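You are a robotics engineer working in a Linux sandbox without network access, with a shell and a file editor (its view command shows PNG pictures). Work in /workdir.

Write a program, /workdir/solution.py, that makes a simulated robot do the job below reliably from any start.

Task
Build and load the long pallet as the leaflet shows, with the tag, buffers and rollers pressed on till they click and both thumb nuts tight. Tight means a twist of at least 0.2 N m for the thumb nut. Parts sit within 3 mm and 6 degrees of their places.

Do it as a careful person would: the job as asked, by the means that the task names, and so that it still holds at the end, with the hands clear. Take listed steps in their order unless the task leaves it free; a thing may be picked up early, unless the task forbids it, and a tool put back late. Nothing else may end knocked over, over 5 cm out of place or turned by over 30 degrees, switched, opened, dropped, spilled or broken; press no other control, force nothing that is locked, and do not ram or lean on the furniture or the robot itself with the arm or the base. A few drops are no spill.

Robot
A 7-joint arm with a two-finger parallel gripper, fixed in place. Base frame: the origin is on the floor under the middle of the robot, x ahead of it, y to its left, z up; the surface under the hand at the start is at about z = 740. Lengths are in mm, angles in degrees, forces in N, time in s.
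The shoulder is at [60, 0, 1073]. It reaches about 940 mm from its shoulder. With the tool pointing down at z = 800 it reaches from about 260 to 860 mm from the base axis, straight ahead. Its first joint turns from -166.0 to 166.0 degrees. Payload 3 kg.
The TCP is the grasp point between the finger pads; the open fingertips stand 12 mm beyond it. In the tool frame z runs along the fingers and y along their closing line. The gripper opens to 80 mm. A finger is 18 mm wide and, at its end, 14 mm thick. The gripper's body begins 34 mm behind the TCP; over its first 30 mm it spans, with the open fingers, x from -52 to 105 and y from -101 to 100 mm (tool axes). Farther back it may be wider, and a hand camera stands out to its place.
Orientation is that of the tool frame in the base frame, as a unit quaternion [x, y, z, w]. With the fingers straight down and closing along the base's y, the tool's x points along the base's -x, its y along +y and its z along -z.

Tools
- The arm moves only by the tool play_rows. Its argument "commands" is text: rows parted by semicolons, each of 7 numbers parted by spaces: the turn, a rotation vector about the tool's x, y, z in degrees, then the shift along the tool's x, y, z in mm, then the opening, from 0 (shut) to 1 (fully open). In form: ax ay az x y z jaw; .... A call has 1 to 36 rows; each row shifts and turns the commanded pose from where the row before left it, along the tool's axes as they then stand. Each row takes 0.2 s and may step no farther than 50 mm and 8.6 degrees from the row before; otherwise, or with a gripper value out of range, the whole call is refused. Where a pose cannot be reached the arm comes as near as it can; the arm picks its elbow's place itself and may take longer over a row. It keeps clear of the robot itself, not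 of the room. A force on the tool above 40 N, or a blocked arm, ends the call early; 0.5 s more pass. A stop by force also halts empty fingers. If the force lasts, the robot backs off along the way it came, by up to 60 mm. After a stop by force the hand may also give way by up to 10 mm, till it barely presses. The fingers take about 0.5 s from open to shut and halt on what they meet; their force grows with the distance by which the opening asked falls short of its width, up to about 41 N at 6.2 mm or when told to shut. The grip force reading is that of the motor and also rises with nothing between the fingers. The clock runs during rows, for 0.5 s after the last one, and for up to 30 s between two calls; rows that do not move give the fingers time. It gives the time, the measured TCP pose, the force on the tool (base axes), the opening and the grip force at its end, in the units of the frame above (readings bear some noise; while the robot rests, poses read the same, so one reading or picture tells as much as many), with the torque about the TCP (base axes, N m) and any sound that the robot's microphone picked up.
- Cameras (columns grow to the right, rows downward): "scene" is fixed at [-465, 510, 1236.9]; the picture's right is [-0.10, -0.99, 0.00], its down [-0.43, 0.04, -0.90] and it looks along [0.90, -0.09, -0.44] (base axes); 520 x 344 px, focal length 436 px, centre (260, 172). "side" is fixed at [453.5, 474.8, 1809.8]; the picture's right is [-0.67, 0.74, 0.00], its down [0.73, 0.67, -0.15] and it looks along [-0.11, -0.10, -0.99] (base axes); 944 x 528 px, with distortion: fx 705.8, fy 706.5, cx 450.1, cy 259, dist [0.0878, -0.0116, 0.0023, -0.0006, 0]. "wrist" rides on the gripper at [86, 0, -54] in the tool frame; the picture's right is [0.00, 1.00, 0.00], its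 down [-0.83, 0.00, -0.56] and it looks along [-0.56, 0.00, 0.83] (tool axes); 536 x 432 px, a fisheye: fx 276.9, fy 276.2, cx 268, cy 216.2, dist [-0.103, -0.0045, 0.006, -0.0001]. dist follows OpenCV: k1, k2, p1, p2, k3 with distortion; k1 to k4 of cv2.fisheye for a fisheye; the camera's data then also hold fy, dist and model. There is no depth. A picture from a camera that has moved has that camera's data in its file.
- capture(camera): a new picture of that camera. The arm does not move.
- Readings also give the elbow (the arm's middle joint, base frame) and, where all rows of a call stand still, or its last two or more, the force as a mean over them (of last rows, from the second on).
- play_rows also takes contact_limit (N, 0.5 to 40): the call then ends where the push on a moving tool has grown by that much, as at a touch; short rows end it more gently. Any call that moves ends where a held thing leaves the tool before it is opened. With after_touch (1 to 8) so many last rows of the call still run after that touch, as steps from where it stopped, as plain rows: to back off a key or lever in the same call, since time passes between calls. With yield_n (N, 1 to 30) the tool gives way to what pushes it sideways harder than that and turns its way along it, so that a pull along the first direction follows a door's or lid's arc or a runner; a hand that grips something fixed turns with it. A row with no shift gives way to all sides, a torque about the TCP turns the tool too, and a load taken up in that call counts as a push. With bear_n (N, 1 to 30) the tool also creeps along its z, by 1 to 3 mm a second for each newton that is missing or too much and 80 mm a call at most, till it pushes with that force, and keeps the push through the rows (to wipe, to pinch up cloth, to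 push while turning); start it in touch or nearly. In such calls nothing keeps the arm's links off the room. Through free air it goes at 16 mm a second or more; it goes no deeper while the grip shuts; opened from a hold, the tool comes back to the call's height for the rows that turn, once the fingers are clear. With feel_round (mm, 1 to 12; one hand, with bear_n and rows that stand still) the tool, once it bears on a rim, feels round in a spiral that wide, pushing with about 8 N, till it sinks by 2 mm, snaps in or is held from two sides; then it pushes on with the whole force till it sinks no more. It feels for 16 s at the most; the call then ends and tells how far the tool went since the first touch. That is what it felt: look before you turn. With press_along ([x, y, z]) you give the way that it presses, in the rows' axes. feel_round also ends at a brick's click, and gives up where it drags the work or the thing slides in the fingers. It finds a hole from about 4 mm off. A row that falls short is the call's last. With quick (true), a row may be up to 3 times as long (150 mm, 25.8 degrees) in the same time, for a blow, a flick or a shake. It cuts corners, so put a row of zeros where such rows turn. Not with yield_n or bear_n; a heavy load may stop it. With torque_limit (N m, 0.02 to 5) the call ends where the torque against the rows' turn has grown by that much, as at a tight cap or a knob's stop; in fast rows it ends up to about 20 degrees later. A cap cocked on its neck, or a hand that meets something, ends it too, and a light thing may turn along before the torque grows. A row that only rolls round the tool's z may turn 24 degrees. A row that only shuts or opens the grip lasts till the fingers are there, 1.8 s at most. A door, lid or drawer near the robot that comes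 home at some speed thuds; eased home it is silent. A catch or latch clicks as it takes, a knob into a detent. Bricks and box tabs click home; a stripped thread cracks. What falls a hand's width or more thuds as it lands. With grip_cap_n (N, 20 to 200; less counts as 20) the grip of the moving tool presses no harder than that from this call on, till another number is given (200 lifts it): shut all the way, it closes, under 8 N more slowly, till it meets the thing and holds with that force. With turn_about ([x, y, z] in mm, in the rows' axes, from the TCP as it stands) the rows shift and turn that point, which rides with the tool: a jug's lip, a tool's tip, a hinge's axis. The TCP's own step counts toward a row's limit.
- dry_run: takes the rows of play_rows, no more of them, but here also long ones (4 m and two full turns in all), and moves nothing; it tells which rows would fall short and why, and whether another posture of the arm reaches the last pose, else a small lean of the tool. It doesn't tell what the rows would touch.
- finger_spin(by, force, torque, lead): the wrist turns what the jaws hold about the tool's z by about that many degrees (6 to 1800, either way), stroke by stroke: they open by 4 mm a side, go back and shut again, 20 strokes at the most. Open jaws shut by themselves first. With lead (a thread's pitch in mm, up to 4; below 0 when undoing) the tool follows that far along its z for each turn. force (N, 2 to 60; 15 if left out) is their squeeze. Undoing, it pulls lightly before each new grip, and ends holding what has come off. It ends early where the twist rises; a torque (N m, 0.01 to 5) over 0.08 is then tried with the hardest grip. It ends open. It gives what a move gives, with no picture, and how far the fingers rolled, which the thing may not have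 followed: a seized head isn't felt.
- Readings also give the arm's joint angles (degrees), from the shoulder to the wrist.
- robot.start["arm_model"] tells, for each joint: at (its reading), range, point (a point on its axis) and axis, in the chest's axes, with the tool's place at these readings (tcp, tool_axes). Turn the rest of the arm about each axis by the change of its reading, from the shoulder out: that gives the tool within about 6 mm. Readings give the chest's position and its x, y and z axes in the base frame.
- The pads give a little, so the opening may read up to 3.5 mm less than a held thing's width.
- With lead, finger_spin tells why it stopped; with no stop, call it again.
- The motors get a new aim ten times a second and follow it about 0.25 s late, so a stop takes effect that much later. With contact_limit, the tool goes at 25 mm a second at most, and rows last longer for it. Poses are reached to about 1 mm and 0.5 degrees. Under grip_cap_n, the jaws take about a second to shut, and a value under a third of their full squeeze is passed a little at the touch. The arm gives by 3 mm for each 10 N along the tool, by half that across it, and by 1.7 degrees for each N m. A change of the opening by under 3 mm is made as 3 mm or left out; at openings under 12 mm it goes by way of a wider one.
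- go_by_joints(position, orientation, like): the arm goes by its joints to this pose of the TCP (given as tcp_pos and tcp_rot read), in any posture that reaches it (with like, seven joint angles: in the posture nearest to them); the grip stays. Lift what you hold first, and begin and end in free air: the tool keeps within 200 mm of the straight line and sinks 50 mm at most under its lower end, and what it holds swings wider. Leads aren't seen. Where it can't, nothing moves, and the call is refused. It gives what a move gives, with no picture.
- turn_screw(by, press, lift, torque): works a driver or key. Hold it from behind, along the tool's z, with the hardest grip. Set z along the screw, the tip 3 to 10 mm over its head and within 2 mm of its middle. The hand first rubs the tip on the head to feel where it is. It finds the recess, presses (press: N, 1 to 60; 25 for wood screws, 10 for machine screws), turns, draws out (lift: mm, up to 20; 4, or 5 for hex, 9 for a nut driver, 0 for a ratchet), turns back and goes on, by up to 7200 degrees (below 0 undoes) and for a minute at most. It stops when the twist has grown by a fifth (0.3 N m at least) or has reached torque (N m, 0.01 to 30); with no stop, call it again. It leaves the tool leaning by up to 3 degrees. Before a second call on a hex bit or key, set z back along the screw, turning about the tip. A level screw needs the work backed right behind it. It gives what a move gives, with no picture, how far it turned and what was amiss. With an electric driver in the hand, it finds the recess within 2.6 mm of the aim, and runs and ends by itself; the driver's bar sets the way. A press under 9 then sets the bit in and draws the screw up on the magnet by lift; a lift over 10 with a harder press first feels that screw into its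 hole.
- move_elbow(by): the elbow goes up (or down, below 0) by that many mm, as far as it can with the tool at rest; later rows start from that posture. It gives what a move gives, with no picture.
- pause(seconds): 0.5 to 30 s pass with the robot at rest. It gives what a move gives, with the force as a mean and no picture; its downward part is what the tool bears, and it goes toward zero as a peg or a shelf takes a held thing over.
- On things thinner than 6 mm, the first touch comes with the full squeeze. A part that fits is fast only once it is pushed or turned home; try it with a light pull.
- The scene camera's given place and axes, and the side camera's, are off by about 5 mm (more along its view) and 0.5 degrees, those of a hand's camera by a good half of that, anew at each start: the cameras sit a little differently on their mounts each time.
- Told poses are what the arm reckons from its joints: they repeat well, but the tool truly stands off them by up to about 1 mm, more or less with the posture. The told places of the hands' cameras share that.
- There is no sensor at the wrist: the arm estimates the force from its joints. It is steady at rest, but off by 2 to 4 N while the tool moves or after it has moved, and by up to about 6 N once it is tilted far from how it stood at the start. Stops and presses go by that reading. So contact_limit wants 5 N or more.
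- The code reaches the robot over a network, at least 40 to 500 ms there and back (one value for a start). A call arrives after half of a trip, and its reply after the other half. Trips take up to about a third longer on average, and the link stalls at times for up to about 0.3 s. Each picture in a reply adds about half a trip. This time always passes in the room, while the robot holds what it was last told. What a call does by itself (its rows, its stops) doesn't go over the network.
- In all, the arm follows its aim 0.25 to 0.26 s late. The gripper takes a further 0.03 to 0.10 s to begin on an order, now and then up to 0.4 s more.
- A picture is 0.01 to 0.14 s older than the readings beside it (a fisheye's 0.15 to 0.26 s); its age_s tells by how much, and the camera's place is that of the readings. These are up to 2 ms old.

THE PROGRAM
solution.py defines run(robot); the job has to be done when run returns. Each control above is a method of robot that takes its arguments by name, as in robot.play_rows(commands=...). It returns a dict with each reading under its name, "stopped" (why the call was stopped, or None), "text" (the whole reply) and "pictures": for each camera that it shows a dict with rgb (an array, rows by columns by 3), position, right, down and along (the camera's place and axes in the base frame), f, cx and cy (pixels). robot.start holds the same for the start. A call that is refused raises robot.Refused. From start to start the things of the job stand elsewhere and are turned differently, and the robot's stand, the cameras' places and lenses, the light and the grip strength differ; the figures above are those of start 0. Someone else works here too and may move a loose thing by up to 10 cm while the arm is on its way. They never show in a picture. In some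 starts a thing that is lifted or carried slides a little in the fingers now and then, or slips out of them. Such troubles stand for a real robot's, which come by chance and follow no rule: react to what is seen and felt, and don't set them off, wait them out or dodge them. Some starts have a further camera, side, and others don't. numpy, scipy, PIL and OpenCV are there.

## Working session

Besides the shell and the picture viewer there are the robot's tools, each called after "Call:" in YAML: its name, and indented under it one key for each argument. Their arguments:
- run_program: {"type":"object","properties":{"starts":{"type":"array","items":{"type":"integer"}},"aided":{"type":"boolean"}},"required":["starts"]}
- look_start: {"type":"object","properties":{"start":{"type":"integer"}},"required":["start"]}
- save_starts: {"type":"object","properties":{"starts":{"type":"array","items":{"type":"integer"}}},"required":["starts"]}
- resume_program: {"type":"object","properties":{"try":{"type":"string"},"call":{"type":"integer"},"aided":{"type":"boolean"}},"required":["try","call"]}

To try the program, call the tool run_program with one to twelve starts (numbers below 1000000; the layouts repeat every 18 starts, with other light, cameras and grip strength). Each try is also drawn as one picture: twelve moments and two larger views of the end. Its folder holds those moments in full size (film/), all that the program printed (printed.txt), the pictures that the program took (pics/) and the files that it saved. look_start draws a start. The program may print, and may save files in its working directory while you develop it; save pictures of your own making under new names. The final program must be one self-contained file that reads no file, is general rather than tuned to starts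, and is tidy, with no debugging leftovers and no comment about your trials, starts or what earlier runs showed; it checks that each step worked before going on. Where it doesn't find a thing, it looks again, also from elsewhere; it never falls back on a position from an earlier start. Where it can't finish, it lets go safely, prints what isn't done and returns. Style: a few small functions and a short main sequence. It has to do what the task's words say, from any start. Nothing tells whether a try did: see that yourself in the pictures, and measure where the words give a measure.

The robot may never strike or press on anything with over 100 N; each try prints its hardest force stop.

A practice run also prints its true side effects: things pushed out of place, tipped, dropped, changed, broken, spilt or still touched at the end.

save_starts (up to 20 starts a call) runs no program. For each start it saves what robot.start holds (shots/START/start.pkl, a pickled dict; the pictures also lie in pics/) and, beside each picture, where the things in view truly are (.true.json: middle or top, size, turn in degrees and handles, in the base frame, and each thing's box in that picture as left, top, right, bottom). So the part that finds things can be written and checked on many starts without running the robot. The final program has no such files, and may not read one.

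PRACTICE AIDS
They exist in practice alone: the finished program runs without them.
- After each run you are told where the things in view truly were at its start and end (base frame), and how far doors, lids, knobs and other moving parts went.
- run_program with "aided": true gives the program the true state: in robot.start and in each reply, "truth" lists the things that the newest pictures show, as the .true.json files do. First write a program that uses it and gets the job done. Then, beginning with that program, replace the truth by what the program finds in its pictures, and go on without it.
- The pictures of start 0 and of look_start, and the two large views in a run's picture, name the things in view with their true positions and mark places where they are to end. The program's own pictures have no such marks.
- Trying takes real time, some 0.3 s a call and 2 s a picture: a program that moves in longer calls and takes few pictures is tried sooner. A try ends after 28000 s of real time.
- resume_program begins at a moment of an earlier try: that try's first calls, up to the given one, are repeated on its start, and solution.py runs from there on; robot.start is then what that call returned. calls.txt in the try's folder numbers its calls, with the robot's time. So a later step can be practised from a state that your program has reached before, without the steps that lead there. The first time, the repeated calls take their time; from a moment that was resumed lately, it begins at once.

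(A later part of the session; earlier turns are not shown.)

```bash
cd /workdir
cat src/10_geometry.py src/20_shapes.py src/30_pictures.py src/40_arm.py
```

```text
"""Builds and loads the long pallet, guided by edge models fitted to wrist pictures.

Lengths are in mm and angles in degrees. Poses are 4x4 matrices, in the base frame unless said.
"""
from contextlib import suppress
from dataclasses import dataclass, replace
from functools import lru_cache
from itertools import product

import cv2
import numpy as np
from numpy.linalg import inv, norm
from scipy.spatial.transform import Rotation

UP = np.array([0.0, 0.0, 1.0])


class Trouble(Exception):
    """A step did not work."""


# ---------------------------------------------------------------- geometry

def frame(pos=(0, 0, 0), turn=(0, 0, 0)):
    """The pose with this position and rotation vector."""
    T = np.eye(4)
    T[:3, :3] = cv2.Rodrigues(np.radians(np.asarray(turn, float)))[0]
    T[:3, 3] = pos
    return T


def spin(angle):
    return frame(turn=(0, 0, angle))


def at(T, points):
    return np.asarray(points, float) @ T[:3, :3].T + T[:3, 3]


def shifted(T, by):
    return frame(by) @ T


def turn_of(T):
    return Rotation.from_matrix(T[:3, :3]).as_rotvec(degrees=True)


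def bearing(v):
    return np.degrees(np.arctan2(v[..., 1], v[..., 0]))


def angle_between(a, b):
    return np.degrees(np.arctan2(norm(np.cross(a, b)), np.dot(a, b)))


def first(pair):
    return pair[0]


def rect(w, h, x=0.0, y=0.0):
    return np.array([(-1, -1), (1, -1), (1, 1), (-1, 1)]) * (w / 2, h / 2) + (x, y)


def disc(d, x=0.0, y=0.0, n=24):
    a = np.arange(n) * 2 * np.pi / n
    return np.stack([np.cos(a), np.sin(a)], 1) * d / 2 + (x, y)


def grid(*axes):
    return np.stack(np.meshgrid(*axes, indexing="ij"), -1)


class Shape:
    """Convex prisms and marks on their faces, with their edges sampled into points."""

    def __init__(self, step=2.0):
        self.step = step
        self.solids = []
        self.edges = np.zeros((0, 13))  # point, direction, normals of both faces, sharpness

    def _edge(self, a, b, one, two, sharp, T):
        count = max(1, int(norm(b - a) / self.step))
        points = at(T, a + np.outer((np.arange(count) + 0.5) / count, b - a))
        axes = np.array([(b - a) / norm(b - a), one, two]) @ T[:3, :3].T
        rows = np.c_[points, np.tile(np.r_[axes.ravel(), sharp], (count, 1))]
        self.edges = np.vstack([self.edges, rows])

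    def mark(self, outline, z, facing=1):
        for a, b in zip(outline, np.roll(outline, -1, 0)):
            self._edge(np.r_[a, z], np.r_[b, z], facing * UP, facing * UP, True, np.eye(4))
        return self

    def bore(self, d, height, x=0.0, y=0.0):
        return self.mark(disc(d, x, y, 16), height).mark(disc(d, x, y, 16), 0, -1)

    def solid(self, rings, T=np.eye(4), foot=True, sides=True):
        """Adds the convex solid through the rings, (outline, z) from the lowest up."""
        p = np.array([np.c_[outline, np.full(len(outline), z)] for outline, z in rings])
        along = np.roll(p, -1, 1) - p
        faces = np.cross(along[:-1], p[1:] - p[:-1])
        faces /= norm(faces, axis=2)[..., None]
        for k, i in np.ndindex(p.shape[:2]):
            last = k == len(faces)
            below, above = faces[k - 1, i] if k else -UP, UP if last else faces[k, i]
            if k or foot:
                self._edge(p[k, i], p[k, i] + along[k, i], below, above, last or not k, T)
            if sides and not last:
                self._edge(p[k, i], p[k + 1, i], above, faces[k, i - 1], above @ faces[k, i - 1] < 0.7, T)
        normals = np.vstack([*faces, UP, -UP]) @ T[:3, :3].T
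        offsets = np.r_[(faces * p[:-1]).sum(2).ravel(), p[-1, 0, 2], -p[0, 0, 2]] + normals @ T[:3, 3]
        self.solids.append((normals, offsets, at(T, p.reshape(-1, 3))))
        return self

    def prism(self, outline, low, high, T=np.eye(4), **edges):
        return self.solid([(outline, low), (outline, high)], T, **edges)

    def lathe(self, *profile, n=24):
        """Adds a round solid given as (diameter, z)."""
        return self.solid([(disc(d, n=n), z) for d, z in profile])

    def corners(self):
        return np.vstack([corners for _, _, corners in self.solids])

    def size(self):
        return np.ptp(self.corners(), axis=0)

    def middle(self):
        return self.corners().min(0) + self.size() / 2

    def apart(self, A, B):
        """The farthest that a corner lies apart at the two poses."""
        return norm(at(A, self.corners()) - at(B, self.corners()), axis=1).max()

    def skin(self, step):
        """Points all over the surface."""
        points = [self.edges[:, :3], self.corners()]
        for normals, offsets, corners in self.solids:
            box = grid(*(np.linspace(a, b, int((b - a) / step) + 2) for a, b in zip(corners.min(0), corners.max(0))))
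            depth = (offsets - box @ normals.T).min(-1)
            points.append(box[(-0.01 < depth) & (depth < step / 2)])
        points = np.vstack(points)
        return points[np.unique(np.rint(points / (step / 2)), axis=0, return_index=True)[1]]

    def plus(self, other):
        both = Shape(self.step)
        both.solids, both.edges = self.solids + other.solids, np.vstack([self.edges, other.edges])
        return both

    def hides(self, points, eye):
        hidden = np.zeros(len(points), bool)
        for normals, offsets, _ in self.solids:
            rate = (eye - points) @ normals.T
            t = (offsets - 0.15 - points @ normals.T) / np.where(np.abs(rate) < 1e-9, 1e-9, rate)
            hidden |= np.where(rate < -1e-9, t, 0).max(1) < np.where(rate >= -1e-9, t, 1).min(1)
        return hidden

    def seen_edges(self, eye):
        e = self.edges
        sight = eye - e[:, :3]
        one, two = (sight * e[:, 6:9]).sum(1) > 0, (sight * e[:, 9:12]).sum(1) > 0
        e = e[np.where(e[:, 12] > 0, one | two, one != two)]
        return e[~self.hides(e[:, :3], eye), :6]



# ---------------------------------------------------------------- the kit

PLATE_SIZE = (260, 132)
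BOARD_SIZE, BOARD_MIDDLE = (700, 270), (0, -35)  # the kit board under the pallet, in the pallet's frame
BOARD_TOP, TABLE_TOP = -17.2, -25.2
BOARD_TINT, TABLE_TINT = (0, 0, -0.1), (-0.24, 0.23, -0.4)
LEAFLET_SIZE, LEAFLET_LEAN = (420, 297), 25
NEST_FLOOR = 12.0  # of a block, on which the strips lie and the nuts bear
THREAD_PITCH = 1.25
NUT_TWIST, NUT_PROOF = 0.3, 0.22  # N m: with which a nut is run down, and which it then has to bear
FINGERTIP = 11.7


def pallet_shape():
    """The plate, with the origin in the middle of its top and y toward its back."""
    s = Shape(3).prism(rect(*PLATE_SIZE), -12, 0, foot=False, sides=False)
    s.mark(disc(21, -94), 0).mark(rect(30, 12, 40, -58), 0).prism(rect(25.2, 11.2, -40, -60), 0, 9)
    for j in (-1, 1):
        s.mark(disc(8.5, -62, 29 * j, 16), 0).prism(disc(7.8, 62, 29 * j, 16), 0, 24.3, foot=False)
        for i in (-1, 1):
            s.prism(disc(6.6, 114 * i, 50 * j, 16), 0, 18, foot=False)
            s.prism(disc(13.7, 114 * i, 50 * j, 16), 0, 1.8, foot=False, sides=False)
            s.prism(disc(3.8, 122 * i, 10 * j, 12), 0, 13, foot=False)
    return s


def tag_shape():
    return Shape(1.5).lathe((20, 0), (20, 20), (18.6, 20.7)).mark(disc(13), 20.7).mark(disc(11), 20.7)


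def buffer_shape():
    return Shape().prism(rect(16, 36), 0, 18).bore(5.5, 18, 0, 10).bore(5.5, 18, 0, -10)


def roller_shape():
    return Shape(1.5).lathe((22, 0), (22, 14)).bore(8, 14)


def flag_shape():
    arc = [(9.5 * np.cos(a), 30 + 9.5 * np.sin(a)) for a in np.linspace(0, np.pi, 13)]
    return Shape(1.5).prism(np.array([(-9.5, 0), (9.5, 0), *arc]), -2.5, 2.5, frame(turn=(90, 0, 0)))


def dowel_shape():
    return Shape(1.5).lathe((6.2, 0), (8, 0.9), (8, 33.1), (6.2, 34), n=16)


def block_shape():
    s = Shape(3).prism(rect(150, 38), 0, NEST_FLOOR).bore(8.6, NEST_FLOOR, 62).bore(8.6, NEST_FLOOR, -62)
    for i in (-1, 1):
        s.prism(rect(95, 2.8, 0, 17.1 * i), NEST_FLOOR, 16, foot=False, sides=False)
        s.prism(rect(2.8, 31.4, 46.1 * i), NEST_FLOOR, 16, sides=False)
    return s


def nut_shape():
    return Shape(1.5).lathe((16, 0), (16, 6)).lathe((26, 6), (26, 16)).bore(8.4, 16)


def strip_shape():
    return Shape().prism(rect(88, 30), 0, 16).mark(rect(85.6, 10.2), 16)


def finger_shape(width, grow=0.0):
    """Both fingers in the tool frame, at this opening."""
    s = Shape(4)
    for side in (frame(turn=(0, -90, 0)), spin(180) @ frame(turn=(0, -90, 0))):
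        tip = np.array([(-7.0, 0), (FINGERTIP, 0), (FINGERTIP, 14.3), (-7, 14.3)])
        shank = np.array([(-36.0, 12), (-23, 12), (-7, 5), (-7, 14.3), (-23, 26), (-36, 26)])
        for outline in (tip, shank):
            s.prism(outline + (0, width / 2), -9 - grow, 9 + grow, side)
    return s


def hand_shape():
    """The gripper's body, its camera and the flange, in the tool frame."""
    s = Shape(6).prism(rect(41, 202), -100, -34).prism(disc(88), -260, -100).prism(disc(56, -43, -43), -138, -103)
    camera = np.array([(30.0, -94), (86, -86), (105, -64), (95, -46), (30, -84)])
    s.prism(rect(22, 34, -41), -82, -40).prism(camera, -17, 17, frame(turn=(90, 0, 0)))
    return s.prism(disc(125), -270, -160)


@dataclass(eq=False)
class Kind:
    """A kind of part. Its frame has the origin in the middle of its foot, and z up as it is fitted."""
    name: str
    shape: Shape
    tint: tuple  # redness, blueness and brightness against the board's colour
    seats: list  # its places on the pallet
    mouth: float  # the height of its foot over the pallet at which it begins to go on or in
    tip: float  # how far the fingertips keep above its foot
    rests: tuple = ()  # turns that lay it on its other sides
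    is_round: bool = False
    flips: bool = False  # both ends are alike
    clicks: bool = False
    force: float = 8.0  # with which it is pushed on while it is held
    stand: Shape = None  # the holder that it comes in
    waist: float = 0.0  # the height from which on it has its full width

    def most_lean(self):
        """How far the hand may lean while it fits the part. One that can't be stood up on the board needs more."""
        return 60 if self.stand else 25

    def allowance(self):
        """How far above its seat it may stop under a light push, and yet be on its way in."""
        return 3 if self.clicks else 1.5

    def turns(self):
        """The turns that leave it looking the same."""
        spins = [spin(a) for a in range(0, 360, 15 if self.is_round else 180)]
        flip = frame((0, 0, self.shape.size()[2]), (0, 180, 0))
        return spins + [flip @ S for S in spins if self.flips]


PALLET, HAND = pallet_shape(), hand_shape().skin(14)
BOARD = Shape(1000).prism(rect(*BOARD_SIZE, *BOARD_MIDDLE), TABLE_TOP, BOARD_TOP)
SIDE, END, OVER = (0, 90, 0), (90, 0, 0), (0, 180, 0)
TAG = Kind("tag", tag_shape(), (0.11, -0.64, -0.25), [(-94, 0, -8)], 0, 10, (SIDE, OVER), is_round=True, clicks=True)
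BUFFER = Kind("buffer", buffer_shape(), (0.72, 0.1, -0.85), [(-122, 0, 0), (122, 0, 0)], 13, 5.5, (SIDE, END),
              flips=True, clicks=True, force=22)
ROLLER = Kind("roller", roller_shape(), (-0.03, 0.06, 0.1), [(x, y, 2) for y in (50, -50) for x in (-114, 114)], 18, 3,
              (SIDE,), is_round=True, flips=True, clicks=True, force=22)
FLAG = Kind("flag", flag_shape(), (-0.08, 0.2, -0.7), [(-40, -60, 0)], 9, 14, (END, SIDE),
            stand=Shape().prism(rect(26, 12), 0, 9))
DOWEL = Kind("dowel", dowel_shape(), (-0.04, 0.12, -0.45), [(-62, 29, -10), (-62, -29, -10)], 0, 18, (SIDE,),
             is_round=True, flips=True, stand=Shape().lathe((18, 0), (18, 15)))
BLOCK = Kind("nest block", block_shape(), (-0.08, 0.22, -0.9), [(0, 29, 0), (0, -29, 0)], 24.3, 2.5)
NUT = Kind("thumb nut", nut_shape(), (0.13, -0.38, -0.4), [(62, 29, 20.5), (62, -29, 20.5)], 24.3, 7.5,
           (SIDE, OVER, (0, 50, 0)), is_round=True, waist=6)
BLUE = Kind("blue strip", strip_shape(), (-0.33, 0.45, -0.7), [(0, 29, NEST_FLOOR)], 16, 7.5)
ORANGE = Kind("orange strip", strip_shape(), (0.38, -0.19, -0.55), [(0, -29, NEST_FLOOR)], 16, 7.5)
STEPS = (TAG, BUFFER, ROLLER, FLAG, DOWEL, BLOCK, NUT, BLUE, ORANGE)

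# ---------------------------------------------------------------- pictures

class View:
    """A wrist picture. `told` is the camera's pose as told, `eye` as calibrated."""

    def __init__(self, picture, correction=np.eye(4), covers=()):
        self.rgb = cv2.GaussianBlur(picture["rgb"].astype(np.float32), (0, 0), 0.6)
        self.focal = np.array([picture["f"], picture.get("fy", picture["f"])])
        self.centre = np.array([picture["cx"], picture["cy"]])
        self.lens = np.r_[np.asarray(picture["dist"], float)[::-1], 1]
        u, _, vt = np.linalg.svd(np.array([picture["right"], picture["down"], picture["along"]], float).T)
        self.told = frame(picture["position"])
        self.told[:3, :3] = u @ vt
        self.eye = self.told @ correction
        self.covers = list(covers)  # (shape, pose) of what is known to stand in the way

    def pixels(self, q):
        """Where points given in the camera's frame show."""
        r = np.hypot(q[..., 0], q[..., 1]) + 1e-9
        t = np.arctan2(r, q[..., 2])
        return q[..., :2] * (t * np.polyval(self.lens, t * t) / r)[..., None] * self.focal + self.centre

    def colours(self, px):
        px = px.astype(np.float32)
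        return cv2.remap(self.rgb, px[..., 0], px[..., 1], cv2.INTER_LINEAR, borderMode=cv2.BORDER_REPLICATE)

    def shows(self, q, covers=()):
        """Which points (camera frame) lie within the lens's circle, above the hand and behind no cover."""
        px = self.pixels(q)
        x, y = np.moveaxis(px - self.centre, -1, 0)
        shown = (np.hypot(x, y) < 258) & (px[..., 1] > 6) & (y < 180 - x * x / 620) & (q[..., 2] > 0)
        for shape, pose in [*self.covers, *covers]:
            T = inv(pose) @ self.eye
            shown[shown] = ~shape.hides(at(T, q[shown]), T[:3, 3])
        return shown

    def onto(self, points):
        """The colours seen at a sheet of points, and which of them are in view."""
        q = at(inv(self.eye), points)
        return self.colours(self.pixels(q)), self.shows(q)


def match_edges(view, shape, T, reach, covers):
    """For the shape's edges at T (camera frame): points, the pixels found for them, normals, strengths."""
    e = shape.seen_edges(inv(T)[:3, 3])
    e = e[view.shows(at(T, e[:, :3]), covers)]
    if not len(e):
        return np.zeros((0, 3)), np.zeros((0, 2)), np.zeros((0, 2)), np.zeros(0)
    px = view.pixels(at(T, e[:, :3]))
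    along = view.pixels(at(T, e[:, :3] + 0.1 * e[:, 3:])) - px
    along /= norm(along, axis=1)[:, None] + 1e-12
    normal = along[:, ::-1] * (-1, 1)
    s = np.arange(-np.ceil(2 * reach) - 2, np.ceil(2 * reach) + 3) / 2
    line = px[:, None] + s[:, None] * normal[:, None]
    colour = sum(view.colours(line + k * along[:, None]) for k in (-1, 0, 1)) / 3
    slope = norm(colour[:, 2:] - colour[:, :-2], axis=2) / (colour.mean((1, 2))[:, None] + 60)
    middle = slope[:, 1:-1]
    peak = np.where((middle >= slope[:, :-2]) & (middle > slope[:, 2:]), middle, 0)
    k = (np.sqrt(peak) * np.exp(-0.7 * (s[2:-2] / reach) ** 2)).argmax(1)
    i = np.arange(len(k))
    a, b, c = slope[i, k], slope[i, k + 1], slope[i, k + 2]
    found = s[k + 2] + 0.25 * np.clip((c - a) / (2 * b - a - c + 1e-9), -1, 1)
    return e[:, :3], px + found[:, None] * normal, normal, np.clip((peak[i, k] - 0.012) / 0.05, 0, 1)


def adjust(views, shape, poses, spread, reaches, covers=()):
    """Finds the x for which the shape at poses(x), one for each camera, lies on the pictures' edges.

    Returns x and the share of the shape's edges that the pictures bear out.
    """
    spread = np.asarray(spread, float)
    x = np.zeros(len(spread))
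    for reach in reaches:
        matches = [match_edges(v, shape, T, reach, covers) for v, T in zip(views, poses(x))]
        strength = np.concatenate([m[3] for m in matches])
        if len(strength) < 12:
            return x, 0.0

        def misses(y):
            return np.concatenate([((v.pixels(at(T, points)) - px) * normal).sum(1)
                                   for v, T, (points, px, normal, _) in zip(views, poses(y), matches)])

        miss = misses(x)
        J = np.stack([(misses(x + 1e-3 * unit) - miss) / 1e-3 for unit in np.eye(len(x))], 1)
        weight = strength
        for _ in range(6):
            step = -np.linalg.solve(J.T @ (J * weight[:, None]) + np.diag(spread ** -2),
                                    J.T @ (weight * miss) + x / spread ** 2)
            left = miss + J @ step
            weight = strength / (1 + (left / (0.4 * reach)) ** 2) ** 2
        x = x + step
    return x, float(np.mean(strength * np.exp(-(left / 0.8) ** 2)))


def fit(views, shape, pose, spread, reaches=(5, 3, 2, 1.5), covers=(), axes=np.eye(4)):
    """Refines a pose. The spread tells how far it may shift along, and turn about, the given axes."""
    pivot = axes.copy()
    pivot[:3, 3] = at(pose, shape.middle())
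    local = inv(pivot) @ pose
    to_camera = [inv(v.eye) @ pivot for v in views]
    x, quality = adjust(views, shape, lambda y: [T @ frame(y[:3], y[3:]) @ local for T in to_camera],
                        spread, reaches, covers)
    return pivot @ frame(x[:3], x[3:]) @ local, quality



# ---------------------------------------------------------------- the arm

SHOULDER = np.array([60.0, 0.0, 1073.0])
DOWN = frame(turn=(0, 180, 0))  # fingers down, the hand's camera looking toward +x
YAW_MIDDLE, YAW_PLAY = 45, 155  # the last joint's range, as the hand's yaw against the arm's bearing


def hand_pose(pos, yaw, lean=0.0):
    """Fingers down, the camera looking toward `yaw` and the fingertips leaning that way."""
    return frame(pos, (0, 0, yaw)) @ DOWN @ frame(turn=(0, -lean, 0))


def wrist_from_shoulder(T):
    return T[..., :3, 3] - 207 * T[..., :3, 2] - SHOULDER


def slack(T):
    """How much farther the arm could stretch at these tool poses."""
    way = wrist_from_shoulder(T)
    along = (way * T[..., :3, 2]).sum(-1)
    return 719 - np.hypot(along, np.sqrt((way * way).sum(-1) - along ** 2) - 88)


def wound(T):
    """How far these tool poses turn the last joint from the middle of its range."""
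    M = T @ DOWN
    yaw = np.degrees(np.arctan2(M[..., 1, 0] - M[..., 0, 1], M[..., 0, 0] + M[..., 1, 1]))
    return (yaw - bearing(T[..., :3, 3] - SHOULDER) - YAW_MIDDLE + 180) % 360 - 180


def lean_of(T):
    return np.degrees(np.arccos(np.clip(-T[..., 2, 2], -1, 1)))


def nearest_in_reach(T, spare=12.0):
    """The pose itself, or one moved toward the robot till the arm reaches it."""
    inward = (SHOULDER - T[:3, 3]) * (1, 1, 0)
    while slack(T) < spare:
        T = shifted(T, 2 * inward / norm(inward))
    return T


def between(A, B, step=45.0):
    """Poses from A to B, each one row from the last, that keep the last joint within its range."""
    yaw_a, yaw_b = (wound(T) + YAW_MIDDLE + bearing(T[:3, 3] - SHOULDER) for T in (A, B))
    lean_a, lean_b = turn_of(spin(-yaw_a) @ A @ DOWN), turn_of(spin(-yaw_b) @ B @ DOWN)
    turn = abs(yaw_b - yaw_a) + norm(lean_b - lean_a)
    count = max(1, int(np.ceil(max(norm(B[:3, 3] - A[:3, 3]) / step, turn / 8.2))))
    return [frame(A[:3, 3] + f * (B - A)[:3, 3], (0, 0, yaw_a + f * (yaw_b - yaw_a)))
            @ frame(turn=lean_a + f * (lean_b - lean_a)) @ DOWN for f in np.arange(1, count + 1) / count]


class Arm:
    """Keeps the commanded pose (`aim`) and turns poses into rows."""

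    def __init__(self, robot):
        self.robot = robot
        self.clicks = 0
        self.read(robot.start)
        self.aim = self.pose
        self.opening = min(self.width, 80.0)
        self.correction = np.eye(4)
        self.mount = inv(self.pose) @ View(robot.start["pictures"]["wrist"]).told

    def read(self, reply):
        self.pose = frame(reply["tcp_pos"], Rotation.from_quat(reply["tcp_rot"]).as_rotvec(degrees=True))
        self.width = reply["gripper_width"]
        self.clicks += any(sound in str(reply.get("heard")) for sound in ("snap", "click"))
        return reply.get("stopped")

    def rows(self, poses):
        steps = [inv(A) @ B for A, B in zip([self.aim, *poses], poses)]
        return "; ".join(" ".join(f"{v:.4f}" for v in (*turn_of(S), *S[:3, 3], self.opening / 80)) for S in steps)

    def play(self, poses, **options):
        """Runs through the poses. Returns why the arm was stopped, or None."""
        for start in range(0, len(poses), 36):
            batch = poses[start:start + 36]
            stop = self.read(self.robot.play_rows(commands=self.rows(batch), **options))
            self.aim = self.pose if stop or "feel_round" in options else batch[-1]
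            if stop and "left the tool" in stop:
                raise Trouble("the part slipped out of the fingers")
            if stop:
                return stop
        return None

    def move(self, *targets, step=45.0):
        """Goes through free air from target to target, with a short rest at each, and makes sure that it arrives."""
        for stages in (targets, targets[-1:]):
            poses = [self.aim]
            for T in stages:
                poses += [nearest_in_reach(P, 2) for P in (*between(poses[-1], T, step), T)]
            stop = self.play(poses[1:])
            if not stop and self.miss() > 2.5:
                stop = self.play([self.aim] * 3)
            if not stop and self.miss() <= 2.5:
                return
            self.aim = self.pose
            if stop:
                break
        raise Trouble(f"the arm did not get through ({stop or 'it fell short'})")

    def miss(self):
        """How far the hand is from its aim, with a degree counting as a millimetre."""
        return max(norm((self.aim - self.pose)[:3, 3]), norm(turn_of(inv(self.aim) @ self.pose)))

    def push(self, by, force, step=2.5):
        """Shifts the hand till it meets that force. Tells whether it did."""
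        return self.play(between(self.aim, shifted(self.aim, by), step), contact_limit=force) is not None

    def feel(self, width, force):
        """Feels round for the way down, then pushes on with that force."""
        self.play([self.aim] * 3, bear_n=force, feel_round=width, press_along=list(-self.aim[2, :3]))

    def centre(self, target, axis):
        """Shifts the hand till its measured position lies on the line through the target along the axis."""
        for _ in range(3):
            miss = (target - self.pose)[:3, 3]
            miss -= axis * (miss @ axis)
            if norm(miss) < 0.35:
                return
            self.move(shifted(self.aim, miss))

    def grip(self, opening):
        self.opening = float(np.clip(opening, 0, 80))
        self.play([self.aim] * 2)

    def roll(self, by, step, **options):
        """Turns the hand about the fingers' direction. Returns as `play` does."""
        return self.play([self.aim @ spin(a) for a in np.linspace(0, by, int(abs(by) / step) + 2)[1:]], **options)

    def screw(self, by):
        """Turns the nut between the fingers, stroke by stroke. Returns how far they rolled and whether it resisted."""
        reply = self.robot.finger_spin(by=by, force=20, torque=NUT_TWIST, lead=THREAD_PITCH * np.sign(by))
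        stop = self.read(reply)
        self.aim, self.opening = self.pose, self.width
        self.roll(-YAW_MIDDLE - reply["joint angles"][6], 20)
        return abs(reply["fingers rolled"]), stop is not None

    def reaches(self, *targets):
        """Asks the robot whether it can go through these poses."""
        poses = [self.aim]
        for T in targets:
            poses += between(poses[-1], T)[::-4][::-1]
        return "would fall short" not in self.robot.dry_run(commands=self.rows(poses[1:]))

    def look(self):
        view = View(self.robot.capture(camera="wrist")["pictures"]["wrist"], self.correction)
        view.tool = view.told @ inv(self.mount)
        view.covers = [(finger_shape(self.width, 1.5), view.tool)]
        return view
```

```bash
cd /workdir; cat src/50_find.py src/55_bench.py
```

```text
# ---------------------------------------------------------------- finding the pallet

def warmth(rgb):
    """High on the beige board, low on the blue table."""
    return (rgb[..., 0] - rgb[..., 2]) / (rgb.sum(-1) + 30)


def pallet_guesses(view, table_z, cell=6.0):
    """Poses at which a grey plate lies on a beige board that lies on a blue table, best first."""
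    middle = view.eye[:3, 3] + view.eye[:3, 2] * (table_z - view.eye[2, 3]) / view.eye[2, 2]
    span = np.arange(-100, 100) * cell
    points = grid(middle[0] + span, middle[1] + span, [table_z + 15])[:, :, 0]
    rgb, shown = view.onto(points)
    shown = shown.astype(np.float32)
    warm = warmth(rgb) * shown
    layers = np.dstack([shown, warm, warm ** 2])
    guesses = []
    for yaw in range(0, 360, 4):
        local = at(spin(-yaw), grid(span[30:-29], span[30:-29], [0])[:, :, 0])[..., :2]
        plate = (np.abs(local) - (130, 66)).max(-1)
        board = (np.abs(local - BOARD_MIDDLE) - np.divide(BOARD_SIZE, 2)).max(-1)
        means, scatter = [], 1e-4
        for zone, least in ((plate < 0, 0.7), ((0 < plate) & (plate < 50) & (board < 0), 0.4),
                            ((0 < board) & (board < 30), 0.3)):
            sums = cv2.filter2D(layers, -1, (zone / zone.sum()).astype(np.float32), borderType=cv2.BORDER_CONSTANT)
            share = np.where(sums[..., 0] > least, sums[..., 0], np.nan)
            means.append(sums[..., 1] / share)
            scatter = scatter + np.abs(sums[..., 2] / share - means[-1] ** 2)
        score = np.nan_to_num(np.minimum(means[1] - means[0], means[0] - means[2]) / np.sqrt(scatter))
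        best = np.unravel_index(score.argmax(), score.shape)
        guesses.append((score[best], frame((*points[best][:2], table_z - TABLE_TOP), (0, 0, yaw))))
    return [pose for score, pose in sorted(guesses, key=lambda g: -g[0])[:4] if score > 0]


def spot_pallet(view, table_z):
    fits = [fit([view], PALLET, pose, (15, 15, 8, 0.3, 0.3, 4), (9, 7, 5, 3, 2, 1.5))
            for pose in pallet_guesses(view, table_z)]
    return max(fits, key=lambda f: f[1], default=(None, 0.0))


def over(pallet, pos, yaw=0.0, lean=0.0, roll=0.0):
    """A hand pose given in the pallet's frame; at yaw 0 the camera looks toward the pallet's back."""
    pose = hand_pose(at(pallet, pos), bearing(pallet[:3, 1]) + yaw, lean) @ frame(turn=(roll, 0, 0))
    return nearest_in_reach(pose)


def find_pallet(arm):
    """Looks from where the hand is, then round the robot; every find is checked from above."""
    table_z = 740.0
    scene = arm.robot.start["pictures"]["scene"]
    watched = scene["position"] + scene["along"] * (table_z - scene["position"][2]) / scene["along"][2]
    for turn in (None, 0, 35, -35, 70, -70):
        if turn is not None:
            yaw = bearing(watched - SHOULDER) + turn
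            arm.move(hand_pose(at(frame(SHOULDER * (1, 1, 0), (0, 0, yaw)), (480, 0, 1070)), yaw))
        pallet, quality = spot_pallet(arm.look(), table_z)
        if quality < 0.3:
            continue
        yaw = bearing(pallet[:3, 3] - SHOULDER)
        arm.move(nearest_in_reach(hand_pose(at(frame(pallet[:3, 3], (0, 0, yaw)), (-50, 0, 210)), yaw)))
        view = arm.look()
        pallet, quality = max((fit([view], PALLET, pallet @ spin(a), (10, 10, 8, 0.3, 0.3, 3), (9, 7, 5, 3, 2, 1.5))
                               for a in (0, 180)), key=lambda f: f[1])
        if quality > 0.45:
            return pallet
    raise Trouble("the pallet was not found")


def calibrate(arm, pallet):
    """Finds how the hand's camera truly sits from views of the pallet. Returns the pallet's pose and the views."""
    views, mounts = [], []
    for pos, *angles in (((0, -5, 85), -80), ((-35, -10, 90), -10, 0, 22), ((0, -10, 80), 0, 20),
                         ((35, -10, 90), 10, 0, -22), ((0, -5, 85), 90), ((0, -60, 85), 160)):
        arm.move(*[over(pallet, pos, *angles)] * 2)
        views.append(arm.look())
        mounts.append(inv(arm.pose) @ views[-1].told)
    arm.mount = frame(np.mean(mounts, 0)[:3, 3], np.mean([turn_of(m) for m in mounts], 0))
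    pallet = frame(pallet[:3, 3], (0, 0, bearing(pallet[:3, 0])))
    x, quality = adjust(views, PALLET,
                        lambda y: [inv(v.told @ frame(y[6:9], y[9:])) @ pallet @ frame(y[:3], y[3:6]) for v in views],
                        (8, 8, 8, 1e-3, 1e-3, 1, 4, 4, 5, 0.5, 0.5, 0.5), (14, 11, 8, 6, 4, 3, 2, 1.5, 1.5))
    if quality < 0.45:
        raise Trouble("the hand's camera could not be calibrated")
    arm.correction = frame(x[6:9], x[9:])
    for view in views:
        view.eye = view.told @ arm.correction
    return pallet @ frame(x[:3], x[3:6]), views



# ---------------------------------------------------------------- what lies on the bench

@dataclass(eq=False)
class Part:
    kind: Kind
    pose: np.ndarray
    in_stand: bool = False
    seat: tuple = None  # its place on the pallet, once it sits there
    views: tuple = ()
    quality: float = 0.5  # how well it fitted the views in which it was found
    fallen: bool = False  # it may lie anyhow, not just flat on the ground

    def outline(self):
        return self.kind.shape.plus(self.kind.stand) if self.in_stand else self.kind.shape

    def middle(self):
        return at(self.pose, self.kind.shape.middle())

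    def tilt(self):
        angle = angle_between(self.pose[:3, 2], UP)
        return min(angle, 180 - angle) if self.kind.flips else angle

    def overlaps(self, other):
        sizes = [min(p.kind.shape.size()[:2]) for p in (self, other)]
        return norm(self.middle() - other.middle()) < max(sum(sizes) / 2.5, 12)


def resting(shape, turn):
    """The pose of the shape turned so, with its middle over the origin and its lowest point at z = 0."""
    T = frame(turn=turn)
    return shifted(T, -np.r_[at(T, shape.middle())[:2], at(T, shape.corners())[:, 2].min()])


def ground(points, grow=0.0):
    """The height of the table, the board or the plate under points given in the pallet's frame."""
    on_board = (np.abs(points[..., :2] - BOARD_MIDDLE) < np.divide(BOARD_SIZE, 2) + grow).all(-1)
    on_plate = (np.abs(points[..., :2]) < np.divide(PLATE_SIZE, 2) + grow).all(-1)
    return np.where(on_plate, 0.0, np.where(on_board, BOARD_TOP, TABLE_TOP))


def fill(image, points, value):
    """Paints the convex hull of points given as (row, column)."""
    cv2.fillConvexPoly(image, cv2.convexHull(np.round(points[:, 1::-1] * 16).astype(np.int32)), value, shift=4)
    return image


class Terrain:
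    """How high everything stands: a map with millimetre cells, in the pallet's frame."""
    CORNER, SIZE = np.array([-800, -450]), (1600, 900)

    def __init__(self, pallet, things):
        self.pallet, self.to_map = pallet, frame((*-self.CORNER, 0)) @ inv(pallet)
        heights = np.full(self.SIZE, TABLE_TOP, np.float32)
        solids = [at(self.to_map @ pose, corners) for shape, pose in things for _, _, corners in shape.solids]
        for corners in sorted(solids, key=lambda c: c[:, 2].max()):
            fill(heights, corners, corners[:, 2].max())
        self.near, self.wide = (cv2.dilate(heights, cv2.getStructuringElement(cv2.MORPH_ELLIPSE, (d, d))) for d in (3, 11))
        self.clear = cv2.distanceTransform((np.abs(heights - BOARD_TOP) < 1).astype(np.uint8), cv2.DIST_L2, 3)

    def under(self, heights, points):
        """The map's values at points given in its own frame."""
        i, j = (np.clip(np.rint(points[..., k]).astype(int), 0, self.SIZE[k] - 1) for k in (0, 1))
        return heights[i, j]

    def room(self, heights, poses, points):
        """For each pose, how far the lowest of the points that ride on it stays over the map."""
        T = self.to_map @ np.asarray(poses)
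        p = points @ T[:, :3, :3].transpose(0, 2, 1) + T[:, None, :3, 3]
        return (p[..., 2] - self.under(heights, p)).min(-1)


def likeness(tints, tint):
    """How far colours speak for this tint rather than for the board's or the table's, from 0 to 1."""
    def near(t):
        hue = 0.028 + 0.2 * np.hypot(t[0], t[1])
        return np.exp(-0.5 * (((tints - t) / (hue, hue, 0.4)) ** 2).sum(-1))
    own = near(tint)
    return own / (own + 0.02 + sum(near(t) for t in (BOARD_TINT, TABLE_TINT) if t != tint))


def is_table(tints):
    return norm(tints[..., :2] - TABLE_TINT[:2], axis=-1) < 0.08


def footprint(shape, T, cell):
    """A filter that takes the mean under the shape less most of the mean just round it."""
    half = int(norm(shape.size()) / 2 / cell) + 5
    inside = fill(np.zeros((2 * half + 1,) * 2, np.uint8), at(T, shape.corners()) / cell + half, 1)
    ring = cv2.dilate(inside, np.ones((9, 9))) - cv2.dilate(inside, np.ones((3, 3)))
    return (inside / inside.sum() - 0.7 * ring / ring.sum()).astype(np.float32)


def peaks(score, least, count):
    found = np.argwhere((score >= cv2.dilate(score, np.ones((11, 11)))) & (score > least))
    return sorted(map(tuple, found), key=lambda i: -score[i])[:count]


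def showing(views, part):
    """The two nearest views that show the part."""
    shown = [v for v in views if v.shows(at(inv(v.eye), [part.middle()]))[0]]
    return sorted(shown, key=lambda v: norm(v.eye[:3, 3] - part.middle()))[:2]


class Mosaic:
    """The bench's colours from above, in the pallet's frame, put together from several views."""
    CELL = 2.0

    def __init__(self, bench, views):
        eyes = at(inv(bench.pallet), [v.eye[:3, 3] for v in views])
        low, high = (eyes - 1.3 * eyes[:, 2:] - 60).min(0), (eyes + 1.3 * eyes[:, 2:] + 60).max(0)
        self.points = grid(np.arange(low[0], high[0], self.CELL), np.arange(max(low[1], -300), high[1], self.CELL), [0])[:, :, 0]
        self.points[..., 2] = np.maximum(ground(self.points), BOARD_TOP) + 10
        self.eyes = eyes
        total, weights = 0, 0
        for view, eye in zip(views, eyes):
            rgb, shown = view.onto(at(bench.pallet, self.points))
            weight = shown * (200 / norm(self.points - eye, axis=2)) ** 8
            total, weights = total + weight[..., None] * rgb, weights + weight
        self.shown = weights > 0
        self.tints = bench.tints(total / (weights[..., None] + 1e-12))

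    def spots(self, i, j):
        """Where a part that shows in this cell may lie: on the board or the plate, or lower down on the table."""
        point = self.points[i, j]
        sight = point - min(self.eyes, key=lambda eye: norm(eye - point))
        lower = point + sight * (TABLE_TOP - BOARD_TOP) / sight[2]
        inner = np.divide(BOARD_SIZE, 2) - 3
        upper = np.clip(point[:2], BOARD_MIDDLE - inner, BOARD_MIDDLE + inner)
        return [upper] * int(norm(upper - point[:2]) < 12) + [lower[:2]] * int(ground(lower) == TABLE_TOP)

    def likeness(self, tint):
        return (likeness(self.tints, tint) * self.shown).astype(np.float32)


class Bench:
    """What is known of the pallet, the parts and the things round them."""

    def __init__(self, pallet, views, close=[]):
        self.pallet = pallet
        self.parts = []
        self.doubted = []  # what looked like a part and was none
        front = at(pallet, grid(np.arange(-150, 151, 10), np.arange(-130, -85, 10), [BOARD_TOP])[:, :, 0])
        self.white = np.median(np.vstack([rgb[shown] for rgb, shown in (v.onto(front) for v in views)]), 0)
        mosaic = Mosaic(self, views)
        table = (is_table(mosaic.tints) & mosaic.shown).astype(np.float32)
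        self.table_edge = mosaic.points[0, np.argmax(table.sum(0) > 0.4 * mosaic.shown.sum(0) + 1), 1]
        self.fixtures = [(BOARD, pallet), self.find_leaflet(views), self.find_heaps(mosaic, table)]
        self.take_stock(views)
        self.first_views, self.first_parts = views + close, [replace(part) for part in self.parts]

    def tints(self, rgb):
        f = np.log((rgb + 8) / (self.white + 8))
        return np.stack([f[..., 0] - f[..., 1], f[..., 2] - f[..., 1], f[..., 1]], -1)

    def things(self):
        return [(PALLET, self.pallet)] + [(p.outline(), p.pose) for p in self.parts]

    def terrain(self, without=None):
        parts = [(p.outline(), p.pose) for p in self.parts if p is not without]
        return Terrain(self.pallet, [(PALLET, self.pallet), *self.fixtures, *parts])

    def find_leaflet(self, views):
        """The leaflet behind the board, as a staircase of boxes."""
        width, height = LEAFLET_SIZE
        along, up = np.linspace(-0.5, 0.5, 11) * (width - 12), range(15, 100, 20)
        inner = [(x, 3, 0) for x in along] + [(x, y, 0) for x in along[[0, -1]] for y in up]
        outer = [(x, -3, 0) for x in along] + [(x, y, 0) for x in (-width / 2 - 6, width / 2 + 6) for y in up]
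        lean = frame(turn=(90 - LEAFLET_LEAN, 0, 0))

        def best(places):
            feet = [self.pallet @ frame((x, y, TABLE_TOP), (0, 0, yaw)) for x, y, yaw in places]
            points, score = np.array([at(foot @ lean, inner + outer) for foot in feet]), 0
            for rgb, shown in (view.onto(points) for view in views):
                table = (is_table(self.tints(rgb)) - 0.5) * shown
                score = score + table[:, len(inner):].sum(1) - table[:, :len(inner)].sum(1)
            return places[score.argmax()], feet[score.argmax()]

        place, _ = best(grid(np.arange(-250, 251, 14), np.arange(105, 200, 6), np.arange(-9, 10, 3)).reshape(-1, 3))
        _, foot = best(place + grid(np.arange(-12, 13, 4), np.arange(-6, 7, 2), np.arange(-3, 4)).reshape(-1, 3))
        stairs = Shape(1000)
        for y, z in at(lean, [(0, s, 0) for s in range(10, height + 10, 10)])[:, 1:]:
            stairs.prism(rect(width + 8, 260 - 2 * y, 0, 125), 0, z)
        return stairs, foot

    def find_heaps(self, mosaic, table):
        """Big things on the table beside the board."""
        x, y = mosaic.points[..., 0], mosaic.points[..., 1]
        beside = (np.abs(x) > BOARD_SIZE[0] / 2 + 5) & (y > self.table_edge + 20) & mosaic.shown
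        other = (beside & (cv2.blur(table, (5, 5)) < 0.3)).astype(np.uint8)
        big = cv2.morphologyEx(other, cv2.MORPH_OPEN, cv2.getStructuringElement(cv2.MORPH_ELLIPSE, (33, 33)))
        inward = cv2.distanceTransform(big, cv2.DIST_L2, 3)[::5, ::5] * mosaic.CELL
        heaps = Shape(1000)
        for (x, y, _), depth in zip(mosaic.points[::5, ::5][inward > 0], inward[inward > 0]):
            heaps.prism(rect(10, 10, x, y), TABLE_TOP, TABLE_TOP + min(15 + depth, 55))
        return heaps, self.pallet

    def stands_out(self, part, view):
        """How well the part's colour fills its outline in the view and ends there, from 0 to 1."""
        corners = [view.pixels(at(inv(view.eye) @ part.pose, c))[:, ::-1] for _, _, c in part.outline().solids]
        inside = np.zeros(view.rgb.shape[:2], np.uint8)
        for c in corners:
            fill(inside, c, 1)
        ring = cv2.dilate(inside, np.ones((11, 11))) - cv2.dilate(inside, np.ones((5, 5)))
        within, around = (likeness(self.tints(view.rgb[zone > 0]), part.kind.tint).sum() / max(zone.sum(), 1)
                          for zone in (inside, ring))
        return min(1.0, 1.6 * within) * (1 - 0.8 * around)

    def settled(self, part):
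        """The pose near the part's own in which it comes to rest on the ground."""
        pose, slopes = inv(self.pallet) @ part.pose, grid(*[np.arange(-12, 13) / 12] * 2).reshape(-1, 2)
        for steepest in (0.3, 0.04):
            middle, points = at(pose, part.kind.shape.middle()), at(pose, part.kind.shape.edges[:, :3])
            points = points[points[:, 2] < points[:, 2].min() + 14][::2]
            rises = (ground(points) - points[:, 2] - steepest * slopes @ (points - middle)[:, :2].T).max(1)
            best = np.argmin(rises + 0.3 * steepest * norm(slopes, axis=1))
            turn = np.degrees(steepest * np.cross(np.r_[slopes[best], 0], UP))
            pose = frame(middle + rises[best] * UP, turn) @ frame(-middle) @ pose
        return self.pallet @ pose

    def refine(self, part, views, aslant=False):
        """How well the part fits the views, and the part as fitted: resting on the ground, or else aslant."""
        spread = (6, 6, 4, 8, 8, 12) if aslant else (6, 6, 0.02, 0.02, 0.02, 12)
        for reaches in ((7, 5, 3), (2, 1.5)):
            start = part.pose if aslant or part.in_stand else self.settled(part)
            pose, quality = fit(views, part.outline(), start, spread, reaches, self.things())
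            part = replace(part, pose=pose, views=tuple(views))
        return quality * np.mean([self.stands_out(part, v) for v in views]), part

    def polish(self, part, views, shifts=(5, 10)):
        """Refines the part from starting poses all round its own."""
        best = self.refine(part, views)
        for shift in shifts:
            part = best[1]
            for k, (x, y) in enumerate(disc(2 * shift, n=6)):
                pose = frame(part.middle() + (x, y, 0), (0, 0, 4 * (k % 3 - 1))) @ frame(-part.middle()) @ part.pose
                best = max(best, self.refine(replace(part, pose=pose), views), key=first)
        return best

    def lying(self, kind, spot, yaw, turn):
        """Parts of that kind that rest on the side given by the turn, at a spot in the pallet's frame."""
        foot = self.pallet @ frame((*spot[:2], ground(spot)), (0, 0, yaw))
        one_sided = not kind.flips and 0 < norm(turn) < 180
        return [Part(kind, foot @ spin(back) @ resting(kind.shape, turn)) for back in (0, 180)[:1 + one_sided]]

    def guesses(self, kind, mosaic, free):
        """Parts of this kind, lying in any way, where the colours speak for one."""
        like = mosaic.likeness(kind.tint)
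        for turn in ((0, 0, 0), *kind.rests):
            in_stand = kind.stand is not None and not any(turn)
            shape = kind.stand if in_stand else kind.shape
            yaws = [0] if kind.is_round and turn[1] % 180 == 0 else range(0, 180, 10)
            filters = [footprint(shape, spin(yaw) @ resting(kind.shape, turn), mosaic.CELL) for yaw in yaws]
            scores = np.array([cv2.filter2D(like, -1, f) for f in filters])
            for i, j in peaks(scores.max(0) * free, 0.25, len(kind.seats) + 4):
                for spot in mosaic.spots(i, j):
                    for part in self.lying(kind, spot, yaws[scores[:, i, j].argmax()], turn):
                        yield replace(part, in_stand=in_stand)

    def lacks(self, kind):
        return sum(p.kind is kind for p in self.parts) < len(kind.seats)

    def free_seat(self, kind):
        return next(seat for seat in kind.seats if all(p.seat != seat for p in self.parts if p.kind is kind))

    def doubts(self, part):
        return sum(p.kind is part.kind and p.overlaps(part) for p in self.doubted)

    def candidates(self, views):
        """What may be one of the parts that are lacking, the likeliest first."""
        mosaic, terrain, found = Mosaic(self, views), self.terrain(), []
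        tops = terrain.under(terrain.near, mosaic.points[..., :2] - terrain.CORNER)
        x, y = mosaic.points[..., 0], mosaic.points[..., 1]
        free = (tops < ground(mosaic.points) + 8) & (y > self.table_edge + 5) & (np.abs(x) < 580)
        for kind in filter(self.lacks, STEPS):
            for guess in self.guesses(kind, mosaic, free):
                nearest = showing(views, guess)
                if nearest:
                    quality, part = self.refine(guess, nearest)
                    quality, part = self.polish(part, nearest, [5]) if 0.15 < quality < 0.55 else (quality, part)
                    found.append(replace(part, quality=quality))
        found = [part for part in found if part.quality > 0.28 and self.doubts(part) < 3]
        return sorted(found, key=lambda p: -p.quality * (1.4 if p.tilt() < 25 else 1) * 0.6 ** self.doubts(p))

    def review(self, views):
        """Forgets the loose parts that aren't where they were."""
        for part in [p for p in self.parts if p.seat is None and showing(views, p)]:
            self.parts.remove(part)
            quality, found = self.refine(part, showing(views, part))
            if quality > 0.7 * part.quality and not part.fallen:
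                self.parts.append(found)

    def take_stock(self, views):
        """Finds the parts that are lacking by their colours and outlines."""
        for part in self.candidates(views):
            if self.lacks(part.kind) and not any(map(part.overlaps, self.parts)):
                quality, part = self.polish(part, part.views)
                self.parts.append(replace(part, quality=quality))

    def examine(self, part, view):
        """The part as a close view shows it, or None if it isn't there."""
        if part.fallen:
            pose, quality = fit([view], part.kind.shape, part.pose, (2, 2, 0.3, 1, 1, 3), covers=self.things())
            return replace(part, pose=pose) if quality > 0.5 * part.quality else None
        quality, found = self.polish(part, [view])
        if quality < 0.6 and not part.in_stand:
            spot = at(inv(self.pallet), found.middle())
            others = [self.refine(p, [view]) for turn in ((0, 0, 0), *part.kind.rests) if part.kind.rests
                      for yaw in range(0, 180, 30) for p in self.lying(part.kind, spot, yaw, turn)]
            others += [self.refine(p, [view, *part.views], aslant=True) for p in (found, part)]
            quality, found = max([(1.25 * quality, found), *others], key=first)
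        return found if quality > 0.3 else None

    def astray(self, part, views):
        """How the views show the part to sit, if that is clearly not as it should. Else None."""
        shape, covers = part.kind.shape, [(PALLET, self.pallet)] + [(p.kind.shape, p.pose) for p in self.parts if p is not part]
        _, proper = fit(views, shape, part.pose, (0.3, 0.3, 0.7, 1, 1, 0.5), (3, 2, 1.5), covers, self.pallet)
        rises = np.arange(0, part.kind.mouth - at(inv(self.pallet), part.pose[:3, 3])[2] + 3, 4)
        pose, quality = max((fit(views, shape, shifted(part.pose, rise * UP), (1, 1, 3, 10, 10, 2), (7, 5, 3, 2, 1.5),
                                 covers, self.pallet) for rise in rises), key=lambda f: f[1])
        if proper < 0.2 or (quality > 1.25 * proper and shape.apart(pose, part.pose) > 3):
            return Part(part.kind, pose, quality=quality, fallen=True)
        return None
```

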